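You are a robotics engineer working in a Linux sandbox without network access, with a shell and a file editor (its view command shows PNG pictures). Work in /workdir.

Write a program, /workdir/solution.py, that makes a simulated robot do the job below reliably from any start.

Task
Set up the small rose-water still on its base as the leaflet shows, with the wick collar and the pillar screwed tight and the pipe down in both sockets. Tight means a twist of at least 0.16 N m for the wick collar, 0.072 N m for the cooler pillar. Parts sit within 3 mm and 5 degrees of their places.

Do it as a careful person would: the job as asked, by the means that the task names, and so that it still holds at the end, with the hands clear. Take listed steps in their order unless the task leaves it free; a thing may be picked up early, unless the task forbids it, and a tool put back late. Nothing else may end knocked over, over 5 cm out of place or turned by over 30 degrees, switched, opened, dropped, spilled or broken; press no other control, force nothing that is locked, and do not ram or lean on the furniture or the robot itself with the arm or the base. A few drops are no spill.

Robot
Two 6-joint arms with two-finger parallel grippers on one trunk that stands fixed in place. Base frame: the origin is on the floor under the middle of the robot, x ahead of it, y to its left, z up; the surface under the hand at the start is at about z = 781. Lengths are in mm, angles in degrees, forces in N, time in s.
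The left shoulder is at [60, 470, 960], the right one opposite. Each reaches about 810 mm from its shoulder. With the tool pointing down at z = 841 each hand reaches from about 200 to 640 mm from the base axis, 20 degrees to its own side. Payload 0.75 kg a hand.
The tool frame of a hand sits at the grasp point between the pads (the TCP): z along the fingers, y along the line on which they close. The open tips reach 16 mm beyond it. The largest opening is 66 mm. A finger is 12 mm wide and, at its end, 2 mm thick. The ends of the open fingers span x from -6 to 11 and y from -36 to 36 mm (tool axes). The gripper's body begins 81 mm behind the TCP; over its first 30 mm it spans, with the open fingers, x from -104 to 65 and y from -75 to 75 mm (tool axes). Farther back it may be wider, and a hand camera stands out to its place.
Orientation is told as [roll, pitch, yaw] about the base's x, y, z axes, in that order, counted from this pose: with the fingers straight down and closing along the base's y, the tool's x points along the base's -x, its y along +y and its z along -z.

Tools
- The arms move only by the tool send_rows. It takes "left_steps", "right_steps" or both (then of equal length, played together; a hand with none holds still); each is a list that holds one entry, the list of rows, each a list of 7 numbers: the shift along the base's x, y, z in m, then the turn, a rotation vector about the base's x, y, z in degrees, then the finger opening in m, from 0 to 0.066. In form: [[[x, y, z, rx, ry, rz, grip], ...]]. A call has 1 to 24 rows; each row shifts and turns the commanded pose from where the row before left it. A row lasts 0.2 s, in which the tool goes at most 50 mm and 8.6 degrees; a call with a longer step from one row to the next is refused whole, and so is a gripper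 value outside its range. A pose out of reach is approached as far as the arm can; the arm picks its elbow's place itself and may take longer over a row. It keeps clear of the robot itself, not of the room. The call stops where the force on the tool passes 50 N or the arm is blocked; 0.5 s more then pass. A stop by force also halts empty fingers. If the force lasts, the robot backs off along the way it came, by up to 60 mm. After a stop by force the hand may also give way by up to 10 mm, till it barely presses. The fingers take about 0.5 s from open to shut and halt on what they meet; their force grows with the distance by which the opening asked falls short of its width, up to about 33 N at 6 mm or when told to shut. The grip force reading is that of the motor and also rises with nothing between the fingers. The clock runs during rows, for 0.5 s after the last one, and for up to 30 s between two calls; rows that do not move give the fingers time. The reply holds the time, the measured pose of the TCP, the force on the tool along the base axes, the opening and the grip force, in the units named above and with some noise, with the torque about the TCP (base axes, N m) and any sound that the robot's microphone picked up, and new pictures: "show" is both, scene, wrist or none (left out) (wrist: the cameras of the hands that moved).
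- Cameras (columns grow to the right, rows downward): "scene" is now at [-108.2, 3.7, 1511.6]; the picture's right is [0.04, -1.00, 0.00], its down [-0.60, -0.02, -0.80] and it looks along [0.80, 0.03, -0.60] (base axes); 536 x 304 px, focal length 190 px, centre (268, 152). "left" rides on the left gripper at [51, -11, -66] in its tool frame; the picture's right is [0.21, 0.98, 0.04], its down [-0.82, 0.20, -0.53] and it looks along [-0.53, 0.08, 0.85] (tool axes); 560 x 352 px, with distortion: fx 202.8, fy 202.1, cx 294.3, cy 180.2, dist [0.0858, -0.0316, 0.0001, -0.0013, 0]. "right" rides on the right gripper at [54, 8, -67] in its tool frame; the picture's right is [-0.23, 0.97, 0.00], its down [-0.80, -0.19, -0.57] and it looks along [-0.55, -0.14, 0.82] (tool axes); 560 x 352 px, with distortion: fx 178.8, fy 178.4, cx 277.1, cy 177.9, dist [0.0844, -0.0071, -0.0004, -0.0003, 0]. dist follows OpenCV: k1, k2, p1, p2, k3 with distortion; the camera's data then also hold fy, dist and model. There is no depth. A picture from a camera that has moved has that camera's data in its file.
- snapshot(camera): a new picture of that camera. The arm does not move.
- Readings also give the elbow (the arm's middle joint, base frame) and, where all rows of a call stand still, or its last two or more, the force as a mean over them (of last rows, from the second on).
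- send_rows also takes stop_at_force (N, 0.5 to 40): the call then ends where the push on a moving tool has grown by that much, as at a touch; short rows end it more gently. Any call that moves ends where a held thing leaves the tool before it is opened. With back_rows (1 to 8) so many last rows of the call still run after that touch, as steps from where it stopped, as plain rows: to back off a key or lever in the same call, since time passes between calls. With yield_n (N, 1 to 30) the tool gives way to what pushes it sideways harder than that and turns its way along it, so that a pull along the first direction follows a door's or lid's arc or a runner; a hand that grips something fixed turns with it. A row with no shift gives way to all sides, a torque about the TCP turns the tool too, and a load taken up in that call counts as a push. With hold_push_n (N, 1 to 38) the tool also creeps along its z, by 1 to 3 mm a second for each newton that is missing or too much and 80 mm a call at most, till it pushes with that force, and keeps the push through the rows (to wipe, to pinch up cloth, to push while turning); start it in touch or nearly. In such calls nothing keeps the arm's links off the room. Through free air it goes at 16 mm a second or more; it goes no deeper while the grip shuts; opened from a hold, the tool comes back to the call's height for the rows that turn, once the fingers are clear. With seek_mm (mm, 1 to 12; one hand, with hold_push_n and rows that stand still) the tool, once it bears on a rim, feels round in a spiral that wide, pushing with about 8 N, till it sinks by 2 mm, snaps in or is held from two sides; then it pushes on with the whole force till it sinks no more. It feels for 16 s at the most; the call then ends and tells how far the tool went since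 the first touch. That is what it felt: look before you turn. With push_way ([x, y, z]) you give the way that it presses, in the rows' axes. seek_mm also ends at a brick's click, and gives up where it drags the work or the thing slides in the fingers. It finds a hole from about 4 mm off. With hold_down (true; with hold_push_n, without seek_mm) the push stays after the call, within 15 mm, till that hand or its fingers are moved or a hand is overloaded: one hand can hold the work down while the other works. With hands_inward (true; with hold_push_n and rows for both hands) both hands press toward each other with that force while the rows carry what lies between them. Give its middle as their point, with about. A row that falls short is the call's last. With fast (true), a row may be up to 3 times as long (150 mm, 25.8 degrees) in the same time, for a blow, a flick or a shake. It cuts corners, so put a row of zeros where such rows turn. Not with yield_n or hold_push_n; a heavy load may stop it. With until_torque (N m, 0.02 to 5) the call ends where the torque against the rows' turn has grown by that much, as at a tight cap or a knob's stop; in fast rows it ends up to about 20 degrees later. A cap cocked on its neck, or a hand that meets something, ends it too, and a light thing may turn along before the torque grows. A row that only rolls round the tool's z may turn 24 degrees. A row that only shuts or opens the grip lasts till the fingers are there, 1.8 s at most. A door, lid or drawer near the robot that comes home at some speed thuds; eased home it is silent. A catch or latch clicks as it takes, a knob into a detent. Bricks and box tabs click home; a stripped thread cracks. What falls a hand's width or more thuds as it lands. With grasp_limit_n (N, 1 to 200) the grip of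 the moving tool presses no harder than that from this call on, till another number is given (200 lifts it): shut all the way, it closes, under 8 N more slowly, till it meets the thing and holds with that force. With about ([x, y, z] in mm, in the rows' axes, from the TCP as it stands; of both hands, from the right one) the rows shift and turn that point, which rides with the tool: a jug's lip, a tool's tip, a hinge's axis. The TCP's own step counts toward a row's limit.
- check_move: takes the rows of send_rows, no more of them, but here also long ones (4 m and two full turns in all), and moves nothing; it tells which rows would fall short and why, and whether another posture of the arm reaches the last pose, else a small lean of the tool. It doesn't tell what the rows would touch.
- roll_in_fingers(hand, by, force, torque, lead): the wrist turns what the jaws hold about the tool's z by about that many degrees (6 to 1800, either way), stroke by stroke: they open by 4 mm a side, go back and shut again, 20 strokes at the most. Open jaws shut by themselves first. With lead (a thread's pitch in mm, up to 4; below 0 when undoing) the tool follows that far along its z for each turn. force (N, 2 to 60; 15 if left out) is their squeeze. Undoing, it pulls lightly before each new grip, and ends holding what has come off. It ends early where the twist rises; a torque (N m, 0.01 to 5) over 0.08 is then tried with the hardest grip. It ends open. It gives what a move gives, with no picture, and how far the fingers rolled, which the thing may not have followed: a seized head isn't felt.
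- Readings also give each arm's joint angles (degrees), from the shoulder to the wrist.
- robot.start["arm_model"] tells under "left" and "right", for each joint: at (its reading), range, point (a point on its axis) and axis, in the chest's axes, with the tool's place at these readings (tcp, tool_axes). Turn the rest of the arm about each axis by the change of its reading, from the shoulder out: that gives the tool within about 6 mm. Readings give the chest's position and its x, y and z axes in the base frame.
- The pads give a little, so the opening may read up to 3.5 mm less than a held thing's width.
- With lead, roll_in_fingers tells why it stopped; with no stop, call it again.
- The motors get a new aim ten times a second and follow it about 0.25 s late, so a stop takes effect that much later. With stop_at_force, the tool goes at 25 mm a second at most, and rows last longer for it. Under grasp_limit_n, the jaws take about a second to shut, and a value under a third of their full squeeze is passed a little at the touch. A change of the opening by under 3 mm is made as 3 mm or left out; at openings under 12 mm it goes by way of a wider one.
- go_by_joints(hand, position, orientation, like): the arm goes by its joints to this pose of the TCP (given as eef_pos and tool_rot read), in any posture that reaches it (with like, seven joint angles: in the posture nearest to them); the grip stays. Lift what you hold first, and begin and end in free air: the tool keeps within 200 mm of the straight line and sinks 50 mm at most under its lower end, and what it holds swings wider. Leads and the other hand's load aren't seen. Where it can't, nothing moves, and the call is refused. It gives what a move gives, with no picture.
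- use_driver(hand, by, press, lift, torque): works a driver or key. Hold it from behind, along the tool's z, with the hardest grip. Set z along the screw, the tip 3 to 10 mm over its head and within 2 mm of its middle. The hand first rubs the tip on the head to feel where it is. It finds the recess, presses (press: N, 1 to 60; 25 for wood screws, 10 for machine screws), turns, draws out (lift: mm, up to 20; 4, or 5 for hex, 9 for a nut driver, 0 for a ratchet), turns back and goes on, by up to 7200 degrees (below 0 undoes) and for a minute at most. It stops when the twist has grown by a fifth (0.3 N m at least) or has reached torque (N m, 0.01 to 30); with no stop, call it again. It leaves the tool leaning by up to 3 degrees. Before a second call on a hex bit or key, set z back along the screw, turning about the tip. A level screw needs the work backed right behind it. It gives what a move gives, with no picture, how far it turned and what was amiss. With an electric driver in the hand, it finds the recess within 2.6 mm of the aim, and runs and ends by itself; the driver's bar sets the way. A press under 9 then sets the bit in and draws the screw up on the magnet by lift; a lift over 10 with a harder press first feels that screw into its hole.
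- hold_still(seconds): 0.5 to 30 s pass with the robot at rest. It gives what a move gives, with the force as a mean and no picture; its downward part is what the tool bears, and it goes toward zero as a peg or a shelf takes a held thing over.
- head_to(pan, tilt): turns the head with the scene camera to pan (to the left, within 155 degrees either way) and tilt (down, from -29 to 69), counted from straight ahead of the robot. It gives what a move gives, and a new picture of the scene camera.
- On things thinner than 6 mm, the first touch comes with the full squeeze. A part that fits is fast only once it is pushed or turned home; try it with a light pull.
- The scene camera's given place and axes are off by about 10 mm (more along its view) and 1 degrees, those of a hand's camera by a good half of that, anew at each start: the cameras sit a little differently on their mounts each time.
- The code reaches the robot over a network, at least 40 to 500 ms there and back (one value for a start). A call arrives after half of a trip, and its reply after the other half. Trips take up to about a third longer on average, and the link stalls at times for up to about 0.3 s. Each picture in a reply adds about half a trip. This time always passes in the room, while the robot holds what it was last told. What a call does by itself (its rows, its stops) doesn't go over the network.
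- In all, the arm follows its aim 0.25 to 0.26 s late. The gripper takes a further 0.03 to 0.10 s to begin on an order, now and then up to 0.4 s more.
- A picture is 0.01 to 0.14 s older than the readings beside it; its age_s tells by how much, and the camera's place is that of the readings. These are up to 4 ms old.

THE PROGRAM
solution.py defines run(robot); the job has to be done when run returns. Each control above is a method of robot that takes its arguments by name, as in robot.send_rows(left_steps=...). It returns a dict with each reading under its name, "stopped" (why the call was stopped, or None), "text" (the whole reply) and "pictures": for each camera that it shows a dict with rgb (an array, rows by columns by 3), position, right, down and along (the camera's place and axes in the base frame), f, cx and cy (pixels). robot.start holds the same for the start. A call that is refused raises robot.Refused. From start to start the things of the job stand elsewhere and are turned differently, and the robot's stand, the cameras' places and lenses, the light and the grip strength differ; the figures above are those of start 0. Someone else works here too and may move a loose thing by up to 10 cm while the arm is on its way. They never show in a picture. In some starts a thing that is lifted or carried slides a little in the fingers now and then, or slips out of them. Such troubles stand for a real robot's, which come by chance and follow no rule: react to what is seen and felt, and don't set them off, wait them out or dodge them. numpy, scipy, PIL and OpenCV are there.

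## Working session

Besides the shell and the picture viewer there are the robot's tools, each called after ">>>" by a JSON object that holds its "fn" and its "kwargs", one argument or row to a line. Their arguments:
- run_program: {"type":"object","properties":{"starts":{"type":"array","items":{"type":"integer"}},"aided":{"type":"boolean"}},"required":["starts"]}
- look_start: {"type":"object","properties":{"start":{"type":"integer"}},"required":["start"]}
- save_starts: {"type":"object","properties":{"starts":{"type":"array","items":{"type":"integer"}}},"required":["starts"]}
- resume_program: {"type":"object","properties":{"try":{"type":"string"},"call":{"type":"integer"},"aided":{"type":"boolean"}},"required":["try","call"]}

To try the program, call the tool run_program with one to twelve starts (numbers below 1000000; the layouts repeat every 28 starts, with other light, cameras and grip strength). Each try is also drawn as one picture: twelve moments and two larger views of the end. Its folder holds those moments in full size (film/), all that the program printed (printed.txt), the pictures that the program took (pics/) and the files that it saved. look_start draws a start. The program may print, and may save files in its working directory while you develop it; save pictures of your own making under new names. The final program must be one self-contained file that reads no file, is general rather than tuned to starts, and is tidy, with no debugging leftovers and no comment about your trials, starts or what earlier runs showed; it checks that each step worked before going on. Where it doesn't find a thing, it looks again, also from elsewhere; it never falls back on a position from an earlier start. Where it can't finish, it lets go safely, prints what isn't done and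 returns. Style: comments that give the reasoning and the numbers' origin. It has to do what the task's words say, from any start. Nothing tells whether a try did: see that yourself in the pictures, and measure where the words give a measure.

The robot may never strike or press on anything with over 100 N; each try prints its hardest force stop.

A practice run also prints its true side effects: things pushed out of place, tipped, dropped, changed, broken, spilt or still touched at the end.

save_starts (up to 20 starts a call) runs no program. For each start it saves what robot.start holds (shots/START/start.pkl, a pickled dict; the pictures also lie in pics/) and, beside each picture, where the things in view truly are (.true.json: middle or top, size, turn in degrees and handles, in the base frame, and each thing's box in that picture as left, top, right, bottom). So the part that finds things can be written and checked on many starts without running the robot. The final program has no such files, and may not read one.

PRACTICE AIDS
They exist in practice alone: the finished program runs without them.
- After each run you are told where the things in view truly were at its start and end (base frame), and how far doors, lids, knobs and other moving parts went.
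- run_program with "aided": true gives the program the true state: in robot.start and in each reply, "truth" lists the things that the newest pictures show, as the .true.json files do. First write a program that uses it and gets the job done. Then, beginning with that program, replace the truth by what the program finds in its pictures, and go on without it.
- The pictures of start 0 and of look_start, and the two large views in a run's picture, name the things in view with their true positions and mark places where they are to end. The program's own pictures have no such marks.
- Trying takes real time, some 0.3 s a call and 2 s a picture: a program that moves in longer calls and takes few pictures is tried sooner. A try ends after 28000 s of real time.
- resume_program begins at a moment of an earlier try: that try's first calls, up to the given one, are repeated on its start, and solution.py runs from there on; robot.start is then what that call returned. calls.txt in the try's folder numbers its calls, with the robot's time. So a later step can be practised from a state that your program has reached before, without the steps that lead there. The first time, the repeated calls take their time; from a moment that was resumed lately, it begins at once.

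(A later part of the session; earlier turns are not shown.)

```bash
cd /workdir && cp -r src old/src15; cat src/j_job.py
```

```text
# ======================================================================================
# The job
# ======================================================================================

# Postures high over the table from which a hand's camera sees its half of it. They turn every joint, so
# that the calibration can tell the joints' errors apart, and they keep the two arms clear of each other.
SURVEY = np.array([[39, 24, 55, 18, 108, 85], [4, -26, 121, 36, 70, 49], [-12, -21, 129, 52, 67, 20],
                   [68, -24, 126, -38, 69, 116], [63, 10, 96, -50, 73, 91], [64, -8, 97, -17, 83, 36],
                   [58, -2, 101, -27, 63, 30], [35, 40, 30, -3, 111, -19], [-3, 27, 58, -1, 111, -94],
                   [-18, 0, 100, 20, 68, -104], [-10, -25, 110, 10, 85, -20]], float)
TRIES = 6       # for each step
MISHAPS = Failure, ValueError, IndexError       # the last two are how numpy tells of an empty search or a singular fit


class Job(Handler):
    def __init__(self, robot):
        super().__init__(Rig(robot), Scene())
        self.turned, self.tight = {}, set()      # degrees by screwed part, and those that are tight
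        self.base_drawn = self.burner_tried = False

    def explore(self):
        """Look over the table with both hands, calibrate the arms from those pictures, and find the things."""
        views = []
        for attempt in range(3):
            for q in SURVEY + attempt * np.array([-3, -2, -2, 0, 0, 15]):
                self.rig.play({arm: arm.aims(arm.sweep(q)) for arm in self.arms}, rest=1, show="wrist")
                views += self.rig.views()
            self.rig.call("head_to", pan=0, tilt=48)
            errors, landmarks, sightings = calibrate(views + self.rig.views())
            keep(self, views, errors, landmarks, sightings)  # dbg
            for arm in self.arms:
                arm.errors = errors[arm.hand]
                arm.anchor(PARKED)
            try:
                self.scene.explore(views, landmarks)
                return
            except Failure as failure:
                print(f"Looking again: {failure}.")
        raise Failure("the kit is not to be seen")

    def take_stock(self, sought=None):
        """Look over the table anew with the empty hands, and find whatever is not where it was thought to be."""
        scene, views = self.scene, []
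        for arm in (arm for arm in self.arms if not arm.load):
            arm.opening = FULL_OPENING
            postures = SURVEY + RANDOM.uniform(-1, 1, SURVEY.shape) * [8, 3, 3, 8, 5, 25]
            for q in postures[Room(scene, arm).clearance(postures, tool_balls(FULL_OPENING), 40) > 35]:
                with suppress(Failure):
                    self.travel(arm, q)
                    views.append(self.rig.snapshot(arm.hand))
            self.park(arm)
        scene.review(views, self.arms, sought)

    def recover(self, set_down):
        """After a mishap: draw the hands back, and put their loads down if asked."""
        for arm in self.arms:
            if arm.load and not arm.still_holds and arm.load.carrier is arm:
                arm.load.ride_on(None)
                self.scene.lost.add(arm.load)
            if arm.load and arm.load.carrier is not arm:
                arm.load = None
        for arm in sorted(self.arms, key=lambda arm: bool(arm.load)):
            with suppress(Failure):
                if Room(self.scene, arm).clearance(arm.q, hand_and_load(arm)) < 20:
                    if arm.load:
                        self.lift(arm, -40 if arm is self.burner_holder else 40)
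                    else:
                        self.release(arm, 0 if arm.other.load else 0.5)
            if arm.load:
                self.check_load(arm, self.rig.snapshot(arm.hand))
                arm.unsure = True
            self.park(arm)
        if set_down:
            self.free_hands()

    def free_hands(self, keep=None):
        # The burner comes last: it may need the other hand.
        for thing in reversed(self.scene.things.values()):
            if thing.carrier in self.arms and thing is not keep:
                self.set_down(thing)

    def draw_nearer(self, name):
        """Slide the bare base by the stretch of its brass rim that is nearest to its middle."""
        base = self.scene.things[name]
        start, goal, holds, plans = base.frame, nearer_place(self.scene), Holds(base), []
        for arm in self.arms:
            room = Room(self.scene, arm, base, PARKED)
            costs = holds.costs_at(room, start, 0) + holds.costs_at(room, goal, 0) + norm(holds.tools[:, :2, 3]) / 2
            plans.append((costs.min(), arm, costs.argmin()))
        cost, arm, index = min(plans, key=lambda plan: plan[0])
        dbg("  base", difference(goal, start).round(), far_reach(base, start).round(), far_reach(base, goal).round(), round(cost, 1), arm.hand)
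        if np.isfinite(cost) and far_reach(base, goal) < far_reach(base, start) - 8:
            self.reach(arm, base, holds.tools[index], holds.widths[index], 0.5)
            self.base_drawn = True
            arm.grip(0, grasp_limit_n=200.0)
            for _ in range(3):       # the soft arm falls short at first
                arm.glide(goal @ holds.tools[index], 3)
            base.frame = arm.tool @ inverse(holds.tools[index])
            base.frame = pose([*base.frame[:2, 3], start[2, 3]], about(2, heading(base.frame[:3, 0])))
            arm.glide(arm.tool, focus=None)
            self.release(arm)
            self.take_stock()
            dbg("  base", difference(base.frame, start).round(), far_reach(base, base.frame).round())
        self.base_drawn = True

    @property
    def burner_holder(self):
        """The hand that has the burner by the side of its tank, if any."""
        return next((arm for arm in self.arms if arm.load is self.scene.things["burner"] and arm.hold[2, 2] > -0.1), None)

    def hold_up_burner(self, holder):
        """The burner spins freely in its well, and two hands have no room there. So it is held up for the screwing."""
        burner = self.scene.things["burner"]
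        axial = pose((33 * burner.scale + 18) * UP, about(2, heading(holder.hold[:3, 2])) @ TOOL_DOWN)
        hands = [(holder.other, tool, 30) for tool in swung(axial, np.array([90.0, 180, -90]))]
        self.park(holder.other)
        self.carry(holder, meeting_place(self.scene, burner, [(holder, holder.hold, holder.gap), *hands], 30)[0])

    def seat_collar(self):
        scene, collar, burner = self.scene, self.scene.things["collar"], self.scene.things["burner"]
        holder = self.burner_holder
        if not holder:
            self.free_hands()
        costs = {arm: 0 if arm.load is collar else direct_cost(scene, arm, collar, hold_like(arm, 29, 0, 100))
                 for arm in self.arms}
        if holder and costs[holder.other] > RELAY:
            self.seat("burner")
        # The hand that screws is also the one that lifts the burner out and puts it back.
        arm = holder.other if holder else min(self.arms, key=lambda arm: min(costs[arm], RELAY) + direct_cost(
            scene, arm, burner, hold_like(arm, 29, 0, 400)))
        if costs[arm] > RELAY:
            self.relay(collar)
        self.park(self.burner_holder or self.fetch(burner, hold_like(arm.other, 50, 105)))
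        self.fetch(collar, hold_like(arm, 29, 0))
        self.hold_up_burner(arm.other)
        tools = self.scene.seat("collar") @ swung(moved(arm.hold, 5 * UP), BEARINGS)
        prices, spans = best_stroke(tool_costs(Room(self.scene, arm), tools, arm.gap, rise=0))
        if not np.isfinite(prices).any():
            raise Failure("the collar cannot be brought over the burner")
        self.insert(arm, BEARINGS[prices.argmin()])
        # The first stroke is made before letting go, so that the thread holds the collar.
        collar.ride_on(burner)
        self.twist(arm, collar, spans[prices.argmin()], -3 * collar.frame[:3, 2])
        self.turned["collar"] = spans[prices.argmin()]
        self.release(arm, rise=0)
        return arm

    def seat(self, name):
        thing = self.scene.things[name]
        lost = thing in self.scene.lost
        if lost or not thing.carrier and norm(self.scene.misfit(name)) < 15:     # after a mishap it may be home all the same
            place = self.scene.seat(name)[:3, 3]
            self.scene.lost.discard(thing)
            with suppress(Failure):
                self.verify(min(self.arms, key=lambda arm: (bool(arm.load), norm(place - shoulder(arm.hand)))), thing)
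            if lost and not self.scene.seated(name):
                self.scene.lost.add(thing)
                raise Failure(f"the {name} is nowhere to be seen")
        if not self.scene.seated(name):
            self.turned[name] = 0
            self.tight.discard(name)
            if name == "collar":
                arm = self.seat_collar()
            else:
                self.free_hands(keep=thing)
                arm = self.place(thing)
                self.release(arm)
            self.verify(arm, thing)
        self.burner_tried = True
        print("Seated the {}: {:.1f} mm aside, {:.1f} mm up, {:.1f} degrees off.".format(name, *self.scene.misfit(name)))

    def tighten(self, name):
        """Screw a part down stroke by stroke, till the twist that is asked for keeps showing. The pads slip
        soon beyond it, and so they spare the thread."""
        thing, seat = self.scene.things[name], SEATS[name]
        arms, rise = self.arms, 0.5
        if name == "collar":
            holder = self.burner_holder
            if not holder or holder.q[0] < 15:
                holder = holder or self.fetch(thing.carrier, hold_like(None, 50, 105))
                self.hold_up_burner(holder)
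            arms, rise = [holder.other], 0
        arm, hold, width, span = plan_strokes(self.scene, arms, thing, rise)
        if rise:
            self.park(arm.other)
        else:       # The thread would draw low fingertips onto the tank, and their rubbing would pass for tightness.
            hold = moved(hold, 3 * UP)
        self.reach(arm, thing, hold, width, rise)
        # Pads that slip for long walk off a part sideways, so the torque is read every 20 degrees. The reading holds
        # the joints' friction. A stroke with open fingers, and the early strokes, tell how much that is at each stop.
        stops = int(np.ceil(span / 20))
        step = span / stops
        idle = [[self.twist(arm, thing, step)] for _ in range(stops)]
        due = 360 * seat.thread / seat.pitch       # a thread takes from 0.7 to 1.2 times as many degrees
        last = max(1.5 * due, self.turned[name] + due / 2)
        stop, twists, squeeze, first = stops, [0.0] * 12, 22.0, thing.middle
        while name not in self.tight and self.turned[name] < last:
            overdue = self.turned[name] > 1.25 * due
            resists = twists[-1] > 0.06 or overdue
            if stop == stops or resists:
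                squeeze += 4 * (resists and twists[-1] < seat.torque + 0.06)
                self.swing_back(arm, thing, hold, width, -stop * step, -(stop % stops) * step)
                self.shut(arm, thing, width, squeeze)
                stop %= stops
            # Each stroke drags the base a little, so the hand leads it back.
            back = np.clip(first - thing.middle, -5, 5) * [1, 1, 0] * (thing.root.name == "base")
            torque = self.twist(arm, thing, step, back / stops)
            excess = torque - np.median(idle[stop])
            self.turned[name] += step
            thing.frame = thing.frame @ pose(-np.clip(self.scene.misfit(name)[1], 0, step * seat.pitch / 360) * UP)
            dbg("   stroke", round(self.turned[name]), round(torque, 3), round(excess, 3), squeeze, stop, back.round(1))
            truth(self, arm, thing)  # dbg
            if self.turned[name] < 0.65 * due:
                idle[stop].append(torque)
            else:
                twists = twists[1:] + [excess]
            # The reading scatters by 0.03 N m, so a few high ones have to show twice that on top, and as a thread may
            # bind for a moment, the mean has to rise as well. The friction with open fingers alone may be off by
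            # 0.15 N m; then the count has to agree too.
            felt = max(sorted(twists)[-3] - 0.06, np.median(twists[-8:]) - (0 if overdue else 0.02))
            if felt > seat.torque and np.mean(twists) > 0.05 and (overdue or len(idle[stop]) > 2):
                self.tight.add(name)
            stop += 1
        self.release(arm, rise)
        if self.verify(arm, thing) > 2.5 or name not in self.tight:
            self.tight.discard(name)
            raise Failure(f"the {name} has not come down tight")
        print(f"Tightened the {name}: {self.turned[name]:.0f} degrees, {sorted(twists)[-3]:.2f} N m.")

    def open_steps(self):
        """What is still to do, in the leaflet's order."""
        steps, base = [], self.scene.things.get("base")
        if base and far_reach(base, base.frame) > 20 and not (self.base_drawn or self.burner_tried):
            steps.append((self.draw_nearer, "base"))
        for name, seat in SEATS.items():
            if not base or not self.scene.seated(name):
                steps.append((self.seat, name))
            if seat.thread and name not in self.tight:
                steps.append((self.tighten, name))
        if self.burner_tried:       # it is out of its well while the collar is screwed on
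            steps.sort(key=lambda step: step[1] != "collar")
        return steps

    def work(self):
        self.explore()
        failures, troubled = Counter(), False
        while steps := self.open_steps():
            step, name = steps[0]
            try:
                mark(self, "recover" if troubled else step.__name__, name)  # dbg
                if troubled:
                    self.recover(set_down=failures[name] > 2 or all(arm.load for arm in self.arms))
                    self.take_stock(self.scene.things[name])
                else:
                    step(name)
                    self.scene.leeway = 0.0
                troubled = False
            except MISHAPS as failure:
                failures[name] += 1
                self.scene.leeway += 1.5 * isinstance(failure, NoPlan)
                if not isinstance(failure, Failure): dbg(__import__("traceback").format_exc())  # dbg
                dbg("FAIL", name, failure, self.rig.robot.n)
                if failures[name] >= TRIES:
                    raise
                print(f"Starting over with the {name}: {failure}.")
                troubled = True


def run(robot):
    robot = Rec(robot)  # dbg
    job = Job(robot)
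    try:
        job.work()
        for arm in job.arms:
            job.park(arm)
        print("The still is set up.")
    except MISHAPS as failure:
        for _ in range(3 * (job.scene.front is not None)):
            with suppress(*MISHAPS):
                job.recover(set_down=True)
                break
        print(f"Stopped: {failure}. Not done: "
              + (", ".join(f"{step.__name__} the {name}" for step, name in job.open_steps()) or "park the arms") + ".")
    report(job)  # dbg
```

```bash
cd /workdir && for d in runs/050_*; do echo $d $(stat -c %y $d/solution.py | cut -c12-19) $(stat -c %y $d/dbg.txt | cut -c12-19) $(stat -c %y $d/printed.txt | cut -c12-19) $(wc -l < $d/calls.txt 2>/dev/null) $(ls $d/pics | wc -l) $(tail -1 $d/calls.txt 2>/dev/null | cut -c1-60); done; df -h /workdir | tail -1; free -m; du -sh runs
```

```text
runs/050_start121 16:45:24 17:33:00 17:32:59 1105 486 1105 1983.4 s snapshot
runs/050_start122 16:43:39 17:30:10 17:30:09 1033 404 1033 1793.2 s snapshot
runs/050_start123 16:45:18 17:31:55 17:31:54 1008 394 1008 1751.7 s snapshot
runs/050_start124 16:45:28 17:34:22 17:34:07 1092 558 1092 2082.0 s snapshot
runs/050_start125 16:45:19 17:35:26 17:33:22 564
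runs/050_start126 16:43:44 17:31:28 17:31:27 1098 494 1098 1957.9 s snapshot
runs/050_start127 16:43:42 17:26:20 17:26:20 915 376 915 1663.2 s snapshot
runs/050_start128 16:46:43 17:35:30 17:31:05 514
runs/050_start130 16:43:42 17:35:29 17:34:17 534
runs/050_start132 16:46:31 17:33:33 17:33:32 1075 470 1075 1879.6 s snapshot
/dev/vda        252G   22G   60G  27% /
               total        used        free      shared  buff/cache   available
Mem:            3984         410        3345          13         507        3574
Swap:              0           0           0
20G	runsbash: runs/050_start125/calls.txt: No such file or directory
bash: runs/050_start128/calls.txt: No such file or directory
bash: runs/050_start130/calls.txt: No such file or directory
```

```bash
cd /workdir && cat src/i_handling.py
```

```text
# ======================================================================================
# Handling the parts
# ======================================================================================

SHIFTED = 16.0       # by so many mm or degrees a load may move in the fingers before the plan for it is void


class Handler:
    def __init__(self, rig, scene):
        self.rig, self.scene, self.arms = rig, scene, list(rig.arms.values())
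        self.doubted = set()       # things that have been missed once

    def travel(self, arm, goal):
        """Go by a free way to a pose of the tool, or to a posture."""
        q = arm.joints_for(goal).clip(*JOINT_RANGE) if goal.ndim == 2 else goal
        if np.abs(q - arm.wanted).max() > 0.1:
            stations, room = Room(self.scene, arm).route(q)
            path = arm.sweep(stations, (0.7 if arm.load else 0.9) * max(room, 0.3))
            arm.trim *= 0.3
            arm.follow(path, PAD / 2 if goal.ndim == 2 else None, rest=1)
            if arm.adrift:
                arm.anchor(arm.aim)

    def park(self, arm):
        """Take an arm out of the other's way. A load is swung aside about the shoulder, so that it keeps its tilt."""
        if not arm.load:
            self.travel(arm, PARKED)
        elif arm.q[0] > 15:
            q = arm.joints_for(moved(arm.tool, np.linspace(0, 240, 13)[:, None] * (UP + 0.5 * inward(arm, arm.tool))))
            q[:, 0] = 10
            self.travel(arm, q[np.argmax(within_limits(q) * Room(self.scene, arm).clearance(q, hand_and_load(arm), 35))])

    def go_to_see(self, arm, points, axis, views):
        for q in lookouts(self.scene, arm, points, axis, [view.eye for view in views])[::8]:     # neighbours are much alike
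            with suppress(NoPlan):
                return self.travel(arm, q)
        raise NoPlan(f"the {arm.hand} hand has no place to look from")

    def check(self, thing, view):
        """See a thing where this hand's camera has it, and make sure that it is still there."""
        before = thing.frame
        held = any(thing.goes_with(arm) for arm in self.arms)
        lean = 2.5 if held or before[2, 2] < 0.99 else 0.2
        yaw = 0 if thing.shape.round else 1.5
        spread = np.array([2, 2, 1.5, lean, lean, yaw])
        share, length = match(thing, [view], spread, spread * [5, 5, 3, 4, 4, 3], self.scene.others(thing),
                              axes=before[:3, :3])
        dbg("   check", thing.name, round(share, 2), round(length), difference(thing.frame, before).round(1))
        if share < (0.6 if held else 0.9) * SURE:
            thing.frame = before
            if length > 60 + thing.shape.radius:       # a glimpse of a large thing proves nothing
                raise Failure(f"the {thing.name} is not where it was")

    def check_others(self, thing, views):
        """A neighbour that has been moved may now be in the way. One that is just hard to see raises only one alarm."""
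        for other in set(self.scene.others(thing)) - self.doubted:
            if norm(other.middle - thing.middle) < 250 and not self.scene.covered(other) and self.scene.gone(other, views):
                self.doubted.add(other)
                raise Failure(f"the {other.name} seems to have moved")

    def check_load(self, arm, view):
        """See how the load sits in the fingers. It can slide along the pads, and pivot between them."""
        thing, before = arm.load, arm.load.local
        for reach in ([5, 1, 6, 3, 12, 3], [10, 2, 15, 8, 50, 8]):
            share, length = match(thing, [view], [1.0, 0.4, 1.0, 1, 2.5, 1], reach, self.scene.others(thing), arm.pinch,
                                  arm.tool[:3, :3])
            dbg("   inhand", thing.name, round(share, 2), round(length), difference(thing.local, before).round(1))
            if share > SURE:
                break
            thing.local = before
        arm.unsure |= share <= SURE or norm(difference(thing.local, before)) > 4

    def reach(self, arm, thing, hold, width, rise):
        """Put the open fingers round a thing."""
        arm.opening = min(width + SLACK + 6, FULL_OPENING)
        self.travel(arm, stand_off(thing.frame @ hold, rise=rise))
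        view = self.rig.snapshot(arm.hand)
        if rise and self.scene.turn_over(thing, [view]):
            raise Failure(f"the {thing.name} lies the other way round")
        # What rides on the other hand's load is seen with that as one piece.
        piece = thing.root if thing.goes_with(arm.other) else thing
        if piece is not thing.root:
            self.check(thing.root, view)
        self.check(piece, view)
        if rise:
            self.check_others(thing, [view])
        arm.opening = min(width + SLACK, FULL_OPENING)
        arm.glide(stand_off(thing.frame @ hold, 28, rise))
        self.check(piece, self.rig.snapshot(arm.hand))
        for distance in (16, 8, 3, 0, 0, 0):
            arm.glide(stand_off(thing.frame @ hold, distance, rise), 4)
            miss = norm(difference(arm.tool, thing.frame @ hold)[:3])
            if arm.reading("contact_force")[2] > 12 and arm.tool[2, 3] > (thing.frame @ hold)[2, 3] + 1:
                # A fingertip has come down on something. That will do if the thing is between the pads.
                dbg("FAIL touch", miss)
                arm.glide(moved(arm.tool, UP), focus=None)
                if miss > 8:
                    raise Failure(f"something is in the way at the {thing.name}")
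                break
            if miss < 1.5:
                break
        dbg("   approach", difference(arm.tool, thing.frame @ hold).round(1), arm.reading("contact_force"))

    def shut(self, arm, thing, width, squeeze=200):
        arm.grip(0, grasp_limit_n=float(min(squeeze, 200)))
        dbg("   grip", arm.gap, round(width, 1), arm.reading("grip_force"))
        if not 0.6 * width - 1 < arm.gap < width + 4:
            raise Failure(f"the fingers have missed the {thing.name}")

    def grasp(self, arm, thing, hold, width, rise=0.5):
        self.reach(arm, thing, hold, width, rise)
        self.shut(arm, thing, width)
        thing.ride_on(arm)
        thing.local[1, 3] -= (thing.local @ hold)[1, 3]       # the pads centre it
        arm.load, arm.load_width, arm.unsure = thing, arm.gap, False

    def lift(self, arm, height):
        """If the shoulder stalls under the load, that is first drawn nearer, on the side where there is room."""
        start = arm.tool
        for _ in range(4):
            arm.glide(moved(start, height * UP), 5, focus=None)
            if burden(arm.q, arm.load):
                self.rig.play({arm: [arm.aim]}, rest=10)       # near its limit it rises by only a degree a second
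            if arm.tool[2, 3] > start[2, 3] + height / 3 or arm.load.name not in MASSES:
                return
            dbg("FAIL stall")
            tools = moved(start, 4 * UP + 35 * about(2, [0, -25, 25, -45, 45]) @ inward(arm, start))
            room = Room(self.scene, arm).clearance(arm.joints_for(moved(tools, 11 * UP)), hand_and_load(arm), 8)
            arm.glide(start, focus=None)
            start = tools[room.argmax()]
            arm.glide(start, 3, focus=None)
        raise Failure(f"the {arm.load.name} does not come up")

    def release(self, arm, rise=0.5):
        thing, opening = arm.load, max(arm.opening, arm.gap + SLACK * (arm.opening == 0))
        if thing:
            arm.glide(arm.tool, focus=None)        # a strained arm would spring as it lets go
            arm.load = None
            if thing.carrier is arm:
                thing.ride_on(None)
            if thing.name == "pipe":       # it rocks as the pads come off, so for a moment they stay near enough to catch it
                arm.grip(arm.gap + 4)
        arm.grip(opening)
        arm.glide(stand_off(arm.tool, rise=rise), 6, focus=None)

    def fetch(self, thing, put):
        """Get the thing into a hand, in a hold for which put(holds, room) gives a low cost."""
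        hands = plan_passage(self.scene, self.arms, thing, put)
        arm, hold, width = hands[0]
        self.park(arm.other)
        if not arm.load:
            self.grasp(arm, thing, hold, width)
            self.lift(arm, 40 + SEATS[thing.name].depth / 2 * (self.scene.misfit(thing.name)[0] < 10))
            self.check_load(arm, self.rig.snapshot(arm.hand))
        for (giver, planned, _), (arm, hold, width) in zip(hands, hands[1:]):
            if norm(difference(giver.hold, planned)) > SHIFTED:
                return self.fetch(thing, put)
            frame, _ = meeting_place(self.scene, thing, [(giver, giver.hold, giver.gap), (arm, hold, width)],
                                     allowed_lean(thing))
            self.carry(giver, frame)
            self.grasp(arm, thing, hold, width, rise=0)
            self.release(giver, rise=0)
            self.park(giver)
            self.check_load(arm, self.rig.snapshot(arm.hand))
        return arm

    def carry(self, arm, frame):
        hold = arm.hold
        self.travel(arm, frame @ hold)
        self.check_load(arm, self.rig.snapshot(arm.hand))
        if arm.unsure and not arm.other.load:
            self.sight_load(arm, [])
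        if norm(difference(arm.hold, hold)) > SHIFTED:
            raise Failure(f"the {arm.load.name} has shifted in the fingers")

    def sight_seat(self, arm):
        """One picture shows both the load and its seat, so the arm's own errors drop out."""
        view = self.rig.snapshot(arm.hand)
        self.check_load(arm, view)
        self.check(self.scene.things[SEATS[arm.load.name].parent].root, view)
        for bearer in self.scene.bearers(arm.load):
            if bearer is not bearer.root:
                before = bearer.frame  # dbg
                fit(bearer, [view], [1, 1, 0.3, 0, 0, 0, 0], self.scene.others(bearer))
                dbg("   bearer", bearer.name, difference(bearer.frame, before).round(1))

    def add_view(self, arm, views, stack):
        """Pictures are lined up by the stack of parts that they all show, so the arm's own errors drop out."""
        latest, before = self.rig.snapshot(arm.hand), stack.frame
        self.check(stack, latest)
        for view in views:
            view.frame = stack.frame @ inverse(before) @ view.frame
        views.append(copy(latest))

    def side_view(self, arm, views, points):
        """A hand sees little of its own load and of what lies under it, so the other hand looks."""
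        self.go_to_see(arm.other, points, UP, views or [arm.view])
        self.add_view(arm.other, views, self.scene.things["base"])

    def sight_load(self, arm, views):
        """Add to these views till they show, from three sides or more, how a load lies in the fingers. Tells if they do."""
        thing, before, pinch = arm.load, arm.load.frame, arm.load.scale * arm.pinch
        share = length = 0
        while len(views) < 5 and merit(share, length) < 200:
            self.side_view(arm, views, thing.at(RANDOM.choice(thing.shape.skin, 24)))
            if len(views) > 2:
                thing.frame = before
                share, length = match_load(arm, views, self.scene.others(thing))
                dbg("   sight", thing.name, round(share, 2), round(length), difference(thing.frame @ pose(pinch), before @ pose(pinch)).round(1))
                if share < SURE:
                    thing.frame = before
        self.park(arm.other)
        # The two arms disagree by up to 3 mm about where a point is. Only what is beyond that has slid in the fingers.
        shift = np.clip((before - thing.frame)[:3] @ [*pinch, 1], -3, 3)
        for seen in (thing, self.scene.things["base"], *views):
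            seen.frame = moved(seen.frame, shift)
        arm.unsure = False
        truth(self, arm)  # dbg
        return share >= SURE

    def spot(self, arm):
        """Measure the gap between a load and its seat with the other hand's camera."""
        scene, thing, hold, tips, views = self.scene, arm.load, arm.hold, SEATS[arm.load.name].tips, []
        for _ in range(2):
            self.side_view(arm, views, thing.at((tips[:, None] + about(2, BEARINGS[::4]) @ [9, 0, -8]).reshape(-1, 3)))
        if not self.sight_load(arm, views) or norm(difference(arm.hold, hold)) > 1.5 * SHIFTED:
            raise Failure(f"the {thing.name} has shifted in the fingers")
        for view in views:
            view.focus = thing.at(tips - 8 * UP)
        for piece in (thing, *scene.bearers(thing)):
            b = piece.frame  # dbg
            fit(piece, views, [1, 1, 1, 0, 0, 0, 0], scene.others(piece), tolerance=2)
            dbg("   near", piece.name, np.round(fit(piece, views, [0] * 7, scene.others(piece)), 2), difference(piece.frame, b).round(1))
        dbg("   spot", [round(norm(v.eye - thing.middle)) for v in views], "off", difference(inverse(scene.seat(thing.name)) @ thing.frame @ pose(thing.scale * thing.shape.middle), pose(thing.scale * thing.shape.middle)).round(1))

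    def legs_are_in(self, arm):
        """The pipe would fall if it were let go with a leg on or beside its socket, 14 mm or more from home."""
        pipe = arm.load
        return self.sight_load(arm, []) and norm(transform(pipe.frame - self.scene.seat("pipe"), SEATS["pipe"].tips)).max() < 11

    def pivoted(self, arm):
        """A load that is caught far from the pads turns between them at 3 N, which is not felt. Returns the angle."""
        thing, before = arm.load, arm.load.local
        fit(thing, [self.rig.snapshot(arm.hand)], [0.2, 0.1, 0.2, 0.3, 4, 0, 0], self.scene.others(thing), arm.pinch,
            arm.tool[:3, :3], tolerance=5)
        angle = norm(difference(thing.local, before)[3:])
        dbg("   pivot", difference(thing.local, before).round(1))
        if angle < 1.2:       # within the fit's own scatter
            thing.local, angle = before, 0.0
        return angle

    def lower(self, arm, seat, depth, axis, floor=0.5):
        """Line the load up just above the mouth of its seat and let it down, as far as `floor` at the most.
        Returns how high it stays. seat() gives the seat's frame, which may be in the other hand and give way."""
        thing, lead, aside = arm.load, self.scene.scale * SEATS[arm.load.name].lead, np.zeros(3)

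        def go_to(height):
            arm.glide(moved(seat(), aside + height * axis) @ arm.hold, 2.5, focus=thing.local[:3] @ [*lead, 1])

        def off():
            """How the load lies beside the seat's axis, and how high along it."""
            shift = (thing.frame - seat())[:3] @ [*lead, 1] - aside
            return shift - shift @ axis * axis, shift @ axis

        for height in (8, 5, 3.5, 2.5, 2, 2, 1.5, 1.5):
            go_to(min(depth + height, off()[1]))
            dbg("   above", height, np.round([norm(off()[0]), off()[1] - depth], 1), angle_between(thing.frame[:3, 2], seat()[:3, 2]).round(1), arm.reading("contact_force"))
            if off()[1] < depth + 3.5 and norm(off()[0]) < 0.7:
                break
        truth(self, arm)  # dbg
        # The trim adds up what each step falls short, so a hindered load is pressed by some 4 N more each time.
        trim, stalls, turned = arm.trim, 0, 0.0
        for _ in range(60):
            before = off()[1]
            stride = 2.5 if before > depth - 8 else 6 if thing.shape.round else 4
            go_to(before - (1.5 if stalls else np.clip(before / 3, 2, stride)))
            angle = 0.0 if thing.shape.round else self.pivoted(arm)
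            beside, height = off()
            turned, entered = turned + angle, height < depth - 4
            stalls, pressed = stalls + 1 if before - height < 0.5 else 0, arm.reading("contact_force")[2] > 9
            # It is levering the hand aside, or itself out of the fingers.
            jammed = (pressed and norm(beside) > 3 or turned > (9 if entered else 3.5)) and height > 4.5
            dbg("   down", np.round([norm(beside), height], 1), arm.reading("contact_force"))
            if angle and entered and not jammed:
                aside, stalls = aside + beside, 0       # by now the load itself tells best where its seat is
            if before < floor + 2 or height < floor or stalls > (1 if pressed else 5) or jammed:
                break
        arm.trim = trim
        return np.inf if jammed else height

    def insert(self, arm, bearing):
        """Put the load into its seat, turned by `bearing`; a screwed part goes as far as the start of its thread."""
        scene, thing, seat = self.scene, arm.load, SEATS[arm.load.name]
        depth = scene.scale * (seat.depth - seat.thread)

        def above(height, aside=(0, 0)):
            return scene.seat(thing.name) @ pose([*aside, scene.scale * seat.thread + height], about(2, bearing))

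        mouth = above(depth) @ pose(scene.scale * seat.lead)
        self.travel(arm, vantage(scene, arm, above(depth + 45) @ arm.hold, mouth))
        self.sight_seat(arm)
        self.travel(arm, above(depth + 35) @ arm.hold)
        for attempt, aside in enumerate(((0, 0), (0, 0), (1.2, 0), (-0.6, 1), (-0.6, -1))):
            for _ in range(3):
                goal = above(depth + 14) @ arm.hold
                arm.glide(goal, 7)
                self.sight_seat(arm)
                if norm(difference(above(depth + 14) @ arm.hold, goal)) < 4:
                    break
            if (attempt or arm.unsure or thing.name in SNUG) and not arm.other.load:
                self.spot(arm)
            floor = -7 if seat.thread else -1.5 if thing.name == "pipe" else 0.5       # a pipe that is let go high leans
            height = self.lower(arm, partial(above, 0, aside), depth, above(0)[:3, 2], floor)
            # A thread has to be felt. The drum's weight locks its eye on the pin wherever it is let go, so it is
            # left hanging only to be gripped anew. Any other part that is well in slides the rest of the way.
            if height < (max(4.5, depth - 8) if thing.name != "drum" else 3 if attempt < 2 else depth / 2):
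                if thing.name != "pipe" or self.legs_are_in(arm):
                    return
        raise Failure(f"the {thing.name} does not go into its seat")

    def verify(self, arm, thing):
        """See from two sides, or from more if in doubt, that a part stands in its seat. Returns its height over that."""
        scene, seat, views = self.scene, SEATS[thing.name], []
        parent, home = scene.things[seat.parent], pose(np.clip(scene.misfit(thing.name)[1], 0, seat.thread) * UP)
        yaw = 0 if thing.shape.round else 2
        spread, reach = [0.5, 0.5, 2, 1, 1, 0] if seat.thread else [1, 1, 1.5, 1.5, 1.5, yaw], [4, 4, 10, 8, 8, 3 * yaw]
        if thing.name == "pipe":       # with both legs in, it can only lean about the line through them
            spread, reach = [0.7, 0.7, 1.5, 6, 1.5, 2], [2, 2, 6, 9, 2, 2]
        thing.ride_on(None)
        while len(views) < 4:
            thing.frame = scene.seat(thing.name) @ home
            if views:
                self.go_to_see(arm, thing.at(RANDOM.choice(thing.shape.skin, 16)), thing.frame[:3, 2], views)
            self.add_view(arm, views, parent.root)
            thing.frame = scene.seat(thing.name) @ home
            if len(views) > 1:
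                share, length = match(thing, views, spread, reach, scene.others(thing), seat.lead, thing.frame[:3, :3])
                if thing.name == "basket":
                    share, _ = fit(Thing("basket knob", thing.frame, thing.scale), views, [1, 1, 1, 0, 0, 0, 0],
                                   scene.others(thing))
                beside, above, angle = scene.misfit(thing.name)
                dbg("   verify", thing.name, round(share, 2), round(length), np.round(scene.misfit(thing.name), 1))
                truth(self, None, thing)  # dbg
                # The task allows 3 mm and 5 degrees. A part that is caught on the rim of its seat is off by more.
                if share > PRESENT[thing.name] and length > 60 and beside < 3.5 and -4 < above < 3 + seat.thread and angle < 4.2:
                    if seat.thread:
                        thing.frame = scene.seat(thing.name) @ pose(np.clip(above, 0, seat.thread) * UP)
                    thing.ride_on(parent)
                    self.check_others(thing, views)
                    return above
        raise Failure(f"the {thing.name} does not sit right")

    def place(self, thing):
        """Bring a part to its seat from wherever it is. Returns the hand, which still holds it."""
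        seat, lift = self.scene.seat(thing.name), self.scene.scale * SEATS[thing.name].depth + 45
        bearings = np.arange(0.0, 360, 5) if thing.shape.round else np.zeros(1)
        if (thing.name not in HOLE_DEPTHS and not thing.carrier and norm(thing.middle[:2] - BETWEEN) > 150
                and min(direct_cost(self.scene, arm, thing, hold_for(seat, lift)) for arm in self.arms) > RELAY):
            self.relay(thing)
        for _ in range(4):       # if the part has turned in the fingers, it may have to change hands again
            arm = self.fetch(thing, hold_for(seat, lift))
            costs = tool_costs(Room(self.scene, arm), seat @ pose(rot=about(2, bearings)) @ arm.hold, arm.gap, lift)
            if not np.isfinite(costs).any():
                continue
            if thing.name == "pipe":
                hold, views = arm.hold, []
                self.travel(arm, moved(seat, lift * UP) @ hold)
                if not self.sight_load(arm, views):
                    raise Failure("it is not clear how the pipe lies in the fingers")
                self.scene.turn_pipe("pipe tip", views)       # only now both legs show in full
                if norm(difference(arm.hold, hold)) > SHIFTED:
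                    continue
            self.insert(arm, bearings[costs.argmin()])
            return arm
        raise Failure(f"the {thing.name} cannot be brought over its seat")

    def twist(self, arm, thing, angle, shift=(0, 0, 0)):
        """Turn the hand clockwise about a part, following its thread down, and shift it on the way.
        Returns the torque against the turn at its end."""
        frame = thing.frame
        start = inverse(frame) @ true_tool(arm.hand, arm.errors, arm.wanted)
        shares = np.linspace(0, 1, int(angle / 8) + 2)[1:]
        arm.trace(moved(frame @ swung(start, -angle * shares, SEATS[thing.name].pitch), np.outer(shares, shift)))
        lever = (arm.tool[:3, 3] - frame[:3, 3]) / 1000
        return (arm.reading("ft_torque") + np.cross(lever, arm.reading("contact_force"))) @ frame[:3, 2]

    def swing_back(self, arm, thing, hold, width, first, last):
        """Open the fingers and bring them round a part from one angle to another."""
        arm.grip(width + SLACK)
        arm.trace(thing.frame @ swung(hold, np.linspace(first, last, int(abs(last - first) / 8) + 2)))
        if thing.root.name == "base":       # it slides easily
            fit(thing.root, [self.rig.snapshot(arm.hand)], [2, 2, 0, 0, 0, 1.5, 0], self.scene.others(thing.root))
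        goal = thing.frame @ swung(hold, last)
        for _ in range(4):
            arm.glide(goal)
            if norm(difference(arm.tool, goal)[:3]) < 1.5:
                break

    def relay(self, thing):
        """Stand a part where both hands reach it, if there is such a spot."""
        if resting_places(self.scene, thing)[1].min(initial=np.inf) < 40:
            self.set_down(thing)

    def set_down(self, thing):
        """Put a part on a free spot, if possible upright and where both hands reach it."""
        frames, costs = resting_places(self.scene, thing)
        if not len(frames):
            raise Failure(f"there is no free spot for the {thing.name}")

        def costs_for(arm):
            return costs + tool_costs(Room(self.scene, arm, None, PARKED), frames @ arm.hold, arm.gap, 45)

        put = hold_for(frames[costs.argmin()], 45)
        arm = thing.carrier if thing.carrier in self.arms else self.fetch(thing, put)
        if not arm.other.load and costs_for(arm).min() > costs.min() + 50:
            with suppress(NoPlan):
                self.fetch(thing, put)
            arm = thing.carrier
        costs = costs_for(arm)
        if not np.isfinite(costs).any():
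            raise Failure(f"there is no room to set the {thing.name} down")
        self.park(arm.other)
        self.carry(arm, moved(frames[costs.argmin()], 45 * UP))
        self.lower(arm, lambda: frames[costs.argmin()], 10, UP)
        self.release(arm)
```

```bash
cd /workdir && for r in 041 042 043 045 046 049 050; do a=$(stat -c %Y runs/${r}_*/solution.py | sort -n | head -1); b=$(stat -c %Y runs/${r}_*/dbg.txt | sort -n | tail -1); echo $r $(( (b-a) )) s; done; cat runs/050_start124/printed.txt | cut -c1-150; python3 dev/summ.py 050 128 126 125 | cut -c1-220 | head -90
```

```text
041 4509 s
042 3610 s
043 3364 s
045 4008 s
046 4208 s
049 4773 s
050 3111 s
Seated the burner: 0.2 mm aside, 1.5 mm up, 0.6 degrees off.
Seated the collar: 0.0 mm aside, 5.4 mm up, 0.0 degrees off.
Tightened the collar: 1330 degrees, 0.24 N m.
Seated the burner: 0.3 mm aside, 0.7 mm up, 0.0 degrees off.
Seated the ring: 1.3 mm aside, 0.6 mm up, 0.3 degrees off.
Seated the pot: 1.1 mm aside, 0.5 mm up, 0.3 degrees off.
Seated the basket: 0.3 mm aside, -0.4 mm up, 0.2 degrees off.
Seated the head: 0.6 mm aside, -0.1 mm up, 0.9 degrees off.
Seated the pillar: 0.0 mm aside, 4.1 mm up, 0.0 degrees off.
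Starting over with the pillar: something was heard to fall.
Starting over with the pot: the left arm has no free way.
Seated the pot: 1.5 mm aside, 1.4 mm up, 0.6 degrees off.
Starting over with the basket: no hand can bring the basket to its place.
Starting over with the basket: no hand can bring the basket to its place.
Starting over with the basket: no hand can bring the basket to its place.
Starting over with the basket: no hand can bring the basket to its place.
Starting over with the basket: no hand can bring the basket to its place.
Stopped: no hand can bring the basket to its place. Not done: seat the basket, seat the head, tighten the pillar, seat the bottle, seat the funnel, se
050_start125 seat pipe@1168 2064.5 
  [draw_nearer base@14] base [-22. -21. 0. 0. -0. -10.] 56.0 7.0 14.4 left; base [-23. -25. -0. 0. 0. -6.] 11.0; 
  [seat collar@106] 2 descents; 
  [tighten collar@211] strokes 993:0.32 1012:0.28 1031:0.32 sq30 n43; 
  [seat burner@323] inhand burner 0.36 552 [-0.1 0. 0.7 0. 0.4 0.1]; check burner 0.41 725 [ 0.3 0.5 0.8 -1. 0.2 0.6]; 
  [seat ring@368] inhand ring 0.61 733 [ 4.1 0.8 -3.6 -1.3 0.5 -0. ]; 
  [tighten pillar@572] strokes 1540:0.10 1560:0.10 1580:0.20 sq38 n79; 
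  [seat drum@916] 30 descents; 
  [seat pipe@1030] route 0.59 [4. 4.]; route 0.42 [4. 4.]; verify pipe 0.69 993 [0. 0.7 4.6]; verify pipe 0.68 1715 [0.7 0.7 4.7]; verify pipe 0.65 2332 [0.6 0.7 4.4]; FAIL pipe the pipe does not sit right 1122; 13 desce
  [seat pipe@1168] verify pipe 0.66 509 [0.9 1.5 6. ]; verify pipe 0.65 1070 [0.8 0.3 4.7]; verify pipe 0.62 1851 [0.1 0.8 4.3];
050_start126 end@1097 1957.7 
  [draw_nearer base@14] base [-22. -12. 0. 0. -0. -1.] 25.0 -0.0 14.3 left; base [-23. -14. -0. 0. -0. -0.] -2.0; 
  [seat collar@107] 2 descents; 
  [tighten collar@205] check burner 0.41 340 [ 0.2 1.9 -0.2 -0.2 0.9 -0.5]; strokes 1150:0.16 1170:0.50 1190:0.49 sq30 n48; 
  [seat burner@316] check burner 0.36 739 [-0.4 0.2 0. 0.2 0.2 -0.2]; 
  [seat basket@427] verify basket 0.36 871 [ 0.7 -0.4 0.6]; 
  [tighten pillar@547] strokes 1418:0.15 1435:0.20 1452:0.20 sq22 n83; 
  [seat bottle@778] 2 descents; 
  [seat drum@878] 11 descents; 
  [seat pipe@940] route 0.43 [4. 4.]; inhand pipe 0.6 237 [ 1.1 -1. 5.5 3. -0.4 -0.4]; route 0.0 [4. 4.]; route 0.33 [4. 4.]; route 0.34 [4. 4.]; verify pipe 0.65 930 [0.9 0. 4.4]; verify pipe 0.67 1565 [ 1. -0. 4.3]; ve
  [seat pipe@1087] verify pipe 0.67 565 [0.5 0.5 5.3]; 
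  [end@1097] FINAL pipe [ 0.4 -2.7 -0.7] yaw -1 tilt 5;
050_start128 seat pipe@1118 1915.0 
  [seat collar@46] verify collar 0.31 594 [0.4 3.5 0.2]; verify collar 0.37 842 [0.3 3.5 0.2]; 
  [tighten collar@117] check burner 0.65 440 [ 2.3 -1. 1.6 -7.3 -8.2 1.2]; check burner 0.39 376 [-0.4 0.3 -1.4 2.3 2.3 -0.5]; verify collar 0.53 607 [ 1.7 -1.1 9. ]; verify collar 0.31 896 [ 0.3 -1. 0.8]; verify collar 
  [seat burner@254] FAIL burner stopped in row 4 (right hand): the force on the tool passed its limit at 50 N (the readings are from after the stop); ; 
  [recover burner@257] FAIL burner stopped in row 5 (right hand): the force on the tool passed its limit at 50 N (the readings are from after the stop); ; 
  [seat ring@329] FAIL stall; 2 descents; 
  [seat pot@395] inhand pot 0.76 686 [-5.2 1.4 4.3 -3.3 -5.2 -2.1]; approach [ 3.3 -3.5 6.7 -0.8 0.7 0.3] [4.0, -3.4, -2.2]; FAIL stall; FAIL stall; FAIL stall; FAIL stall; FAIL pot the pot does not come up 462; 
  [recover pot@462] FAIL stall; FAIL stall; inhand pot 0.14 241 [ 0.5 1.1 -0.7 -0.1 0.5 0.7]; inhand pot 0.46 518 [ -4.6 -1.5 19.7 1.7 -17.7 -1.9]; 
  [seat pillar@598] check base 0.49 861 [ 5.6 3.2 2.9 -0.5 -0.5 1.5]; gone? pot 0.29 498; 
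  [tighten pillar@657] check base 0.78 1504 [-1.2 -9.6 -1.9 0.3 0.5 -0.7]; strokes 1620:0.32 1640:0.27 1660:0.33 sq30 n83; 
  [seat bottle@902] 2 descents; 
  [seat drum@996] 23 descents;
```

```bash
cd /workdir && cat dev/res.py; grep -h "FINAL pipe\|FINAL drum" runs/050_*/dbg.txt runs/049_*/dbg.txt | cut -c1-120; grep -n "def report" -A32 dev/*.py | cut -c1-220 | head -60
```

```text
import glob,re,sys,numpy as np
for d in sorted(glob.glob(f'/workdir/runs/{sys.argv[1]}_*')):
    try: lines=open(d+'/dbg.txt').read().split('\n')
    except: continue
    o=[]; C={'pillar':[],'collar':[]}; cur=None
    for i,l in enumerate(lines):
        if l.startswith('== '): cur=C[l.split()[2]] if l.startswith('== tighten') else None
        elif l.startswith('   stroke ') and cur is not None and 'TRUE' in lines[i+1] and 'yaw' in lines[i+1]:
            cur.append((float(l.split()[1]),float(l.split()[3]),float(re.search(r'yaw (-?\d+)',lines[i+1]).group(1))))
        m=re.search(r'FINAL (\w+) \[(.*?)\] yaw (\S+) tilt (\S+)',l)
        if m:
            v=np.array(m.group(2).split(),float)
            if np.hypot(*v[:2])>2.5 or abs(v[2])>2.5 or float(m.group(4))>2 or m.group(1) in('drum','pipe') and abs(float(m.group(3)))>3: o.append(f'{m.group(1)}{v} y{m.group(3)} t{m.group(4)}')
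        if l.startswith('FINAL collar') and abs(float(l.split()[3]))>1.5: o.append(l[6:])
    s=''
    for n,c in C.items():
        if len(c)>4:
            c=np.array(c); dy=-((np.diff(c[:,2])+180)%360-180); k=0
            while k<len(dy) and abs(dy[-1-k])<5: k+=1
            s+=f' {n} {c[-1,0]:.0f} stalled×{k} T{np.median(c[-3:,1]):.2f}'
    print(d.split('/')[-1],s,*o,'| fails',sum(l.startswith('FAIL') for l in lines))
FINAL drum [-1.3  0.8 -0.2] yaw -1 tilt 2 base 571,-9,-72
FINAL pipe [-1.3 -1.5 -0.7] yaw 0 tilt 1 base 571,-9,-72
FINAL drum [-0.5  0.2 -0.2] yaw 0 tilt 2 base 517,138,-111
FINAL pipe [ 0.2 -0.5 -0.9] yaw -1 tilt 2 base 517,138,-111
FINAL drum [-0.6 -1.4 -0. ] yaw -1 tilt 2 base 469,0,-63
FINAL pipe [-0.4 -0.1 -0.8] yaw 0 tilt 4 base 469,0,-63
FINAL drum [ 164.7 -134.4 -117. ] yaw -36 tilt 0 base 581,-41,-81
FINAL pipe [ 362.2  -61.  -197. ] yaw -36 tilt 0 base 581,-41,-81
FINAL drum [-0.8 -0.5 -0.6] yaw -1 tilt 3 base 487,91,-80
FINAL pipe [ 0.4 -2.7 -0.7] yaw -1 tilt 5 base 487,91,-80
FINAL drum [ 0.4 -0.4 -0.6] yaw -1 tilt 2 base 537,-15,-82
FINAL pipe [ 1.1 -1.5 -1.3] yaw -1 tilt 2 base 537,-15,-82
FINAL drum [ 0.3  0.3 -0.1] yaw 0 tilt 2 base 527,63,-78
FINAL pipe [ 1.1  0.9 -0.4] yaw 1 tilt 4 base 527,63,-78
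FINAL drum [-1.   0.5 -0.4] yaw -1 tilt 2 base 500,43,-85
FINAL pipe [-1.5 -0.7 -0.8] yaw -1 tilt 2 base 500,43,-85
FINAL drum [-1.6  0.3 -0.1] yaw -2 tilt 2 base 530,-111,-70
FINAL pipe [-1.6 -0.9 -0.7] yaw -1 tilt 2 base 530,-111,-70
FINAL drum [-0.4  0.3 -0.8] yaw -1 tilt 2 base 513,-34,-71
FINAL pipe [-0. -1. -1.] yaw -1 tilt 0 base 513,-34,-71
FINAL drum [ 1.  -1.5 -0.6] yaw 0 tilt 2 base 536,33,-79
FINAL pipe [ 1.3 -3.1 -0.1] yaw -1 tilt 2 base 536,33,-79
FINAL drum [ 0.1 -0.  -0.4] yaw -2 tilt 2 base 516,69,-101
FINAL pipe [-0.3 -0.2 -0.8] yaw -1 tilt 2 base 516,69,-101
FINAL drum [-0.4 -0.7 -0.6] yaw -1 tilt 2 base 483,-92,-86
FINAL pipe [-0.4 -0.6 -1.1] yaw -2 tilt 2 base 483,-92,-86
FINAL drum [ 0.9 -1.3 -1. ] yaw 0 tilt 2 base 547,41,-99
FINAL pipe [ 1.7 -2.2 -1. ] yaw -1 tilt 1 base 547,41,-99
FINAL drum [-0.2 -1.1 -0.9] yaw -1 tilt 2 base 572,-33,-101
FINAL pipe [-0.5 -2.4 -0.6] yaw -1 tilt 2 base 572,-33,-101
FINAL drum [ 0.2 -0.3 -1.2] yaw 1 tilt 2 base 516,-15,-83
FINAL pipe [ 0.3 -1.2 -0.9] yaw -1 tilt 2 base 516,-15,-83
FINAL drum [-1.8 -0.7 -1.1] yaw -3 tilt 2 base 480,26,-95
FINAL pipe [-2.2 -1.4 -1.4] yaw -2 tilt 2 base 480,26,-95
dev/rec.py:30:def report(job):
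dev/rec.py-31-    mark(job, 'end', ''); r = job.rig.robot
dev/rec.py-32-    if r.truth:
dev/rec.py-33-        r.snapshot(camera='scene')
dev/rec.py-34-        for n in SEATS: dbg('FINAL', true_off(n, r.truth))
dev/rec.py-35-def _explore(job, plain=Job.explore):
dev/rec.py-36-    r = job.rig.robot
dev/rec.py-37-    if r.start['time_s'] < 1: return plain(job)
dev/rec.py-38-    for f in sorted(glob.glob('/workdir/runs/*/st_*.pkl'))[::-1]:
dev/rec.py-39-        S = pickle.load(open(f, 'rb'))
dev/rec.py-40-        if abs(S['t'] - r.start['time_s']) < 20 and all(norm(np.array(S['p'][h]) - r.start[h + '_eef_pos']) < 8 for h in HANDS) and S['start'] == os.getcwd().split('start')[-1]: break
dev/rec.py-41-    else: raise Exception('no state')
dev/rec.py-42-    dbg('resumed', f); unpack(job, S); r.n = int(f[-8:-4]); r.truth = {**S['truth'], **r.truth} if r.truth or 'truth' in r.start else {}
dev/rec.py-43-    for a in job.arms: job.rig.snapshot(a.hand)
dev/rec.py-44-Job.explore = _explore
```

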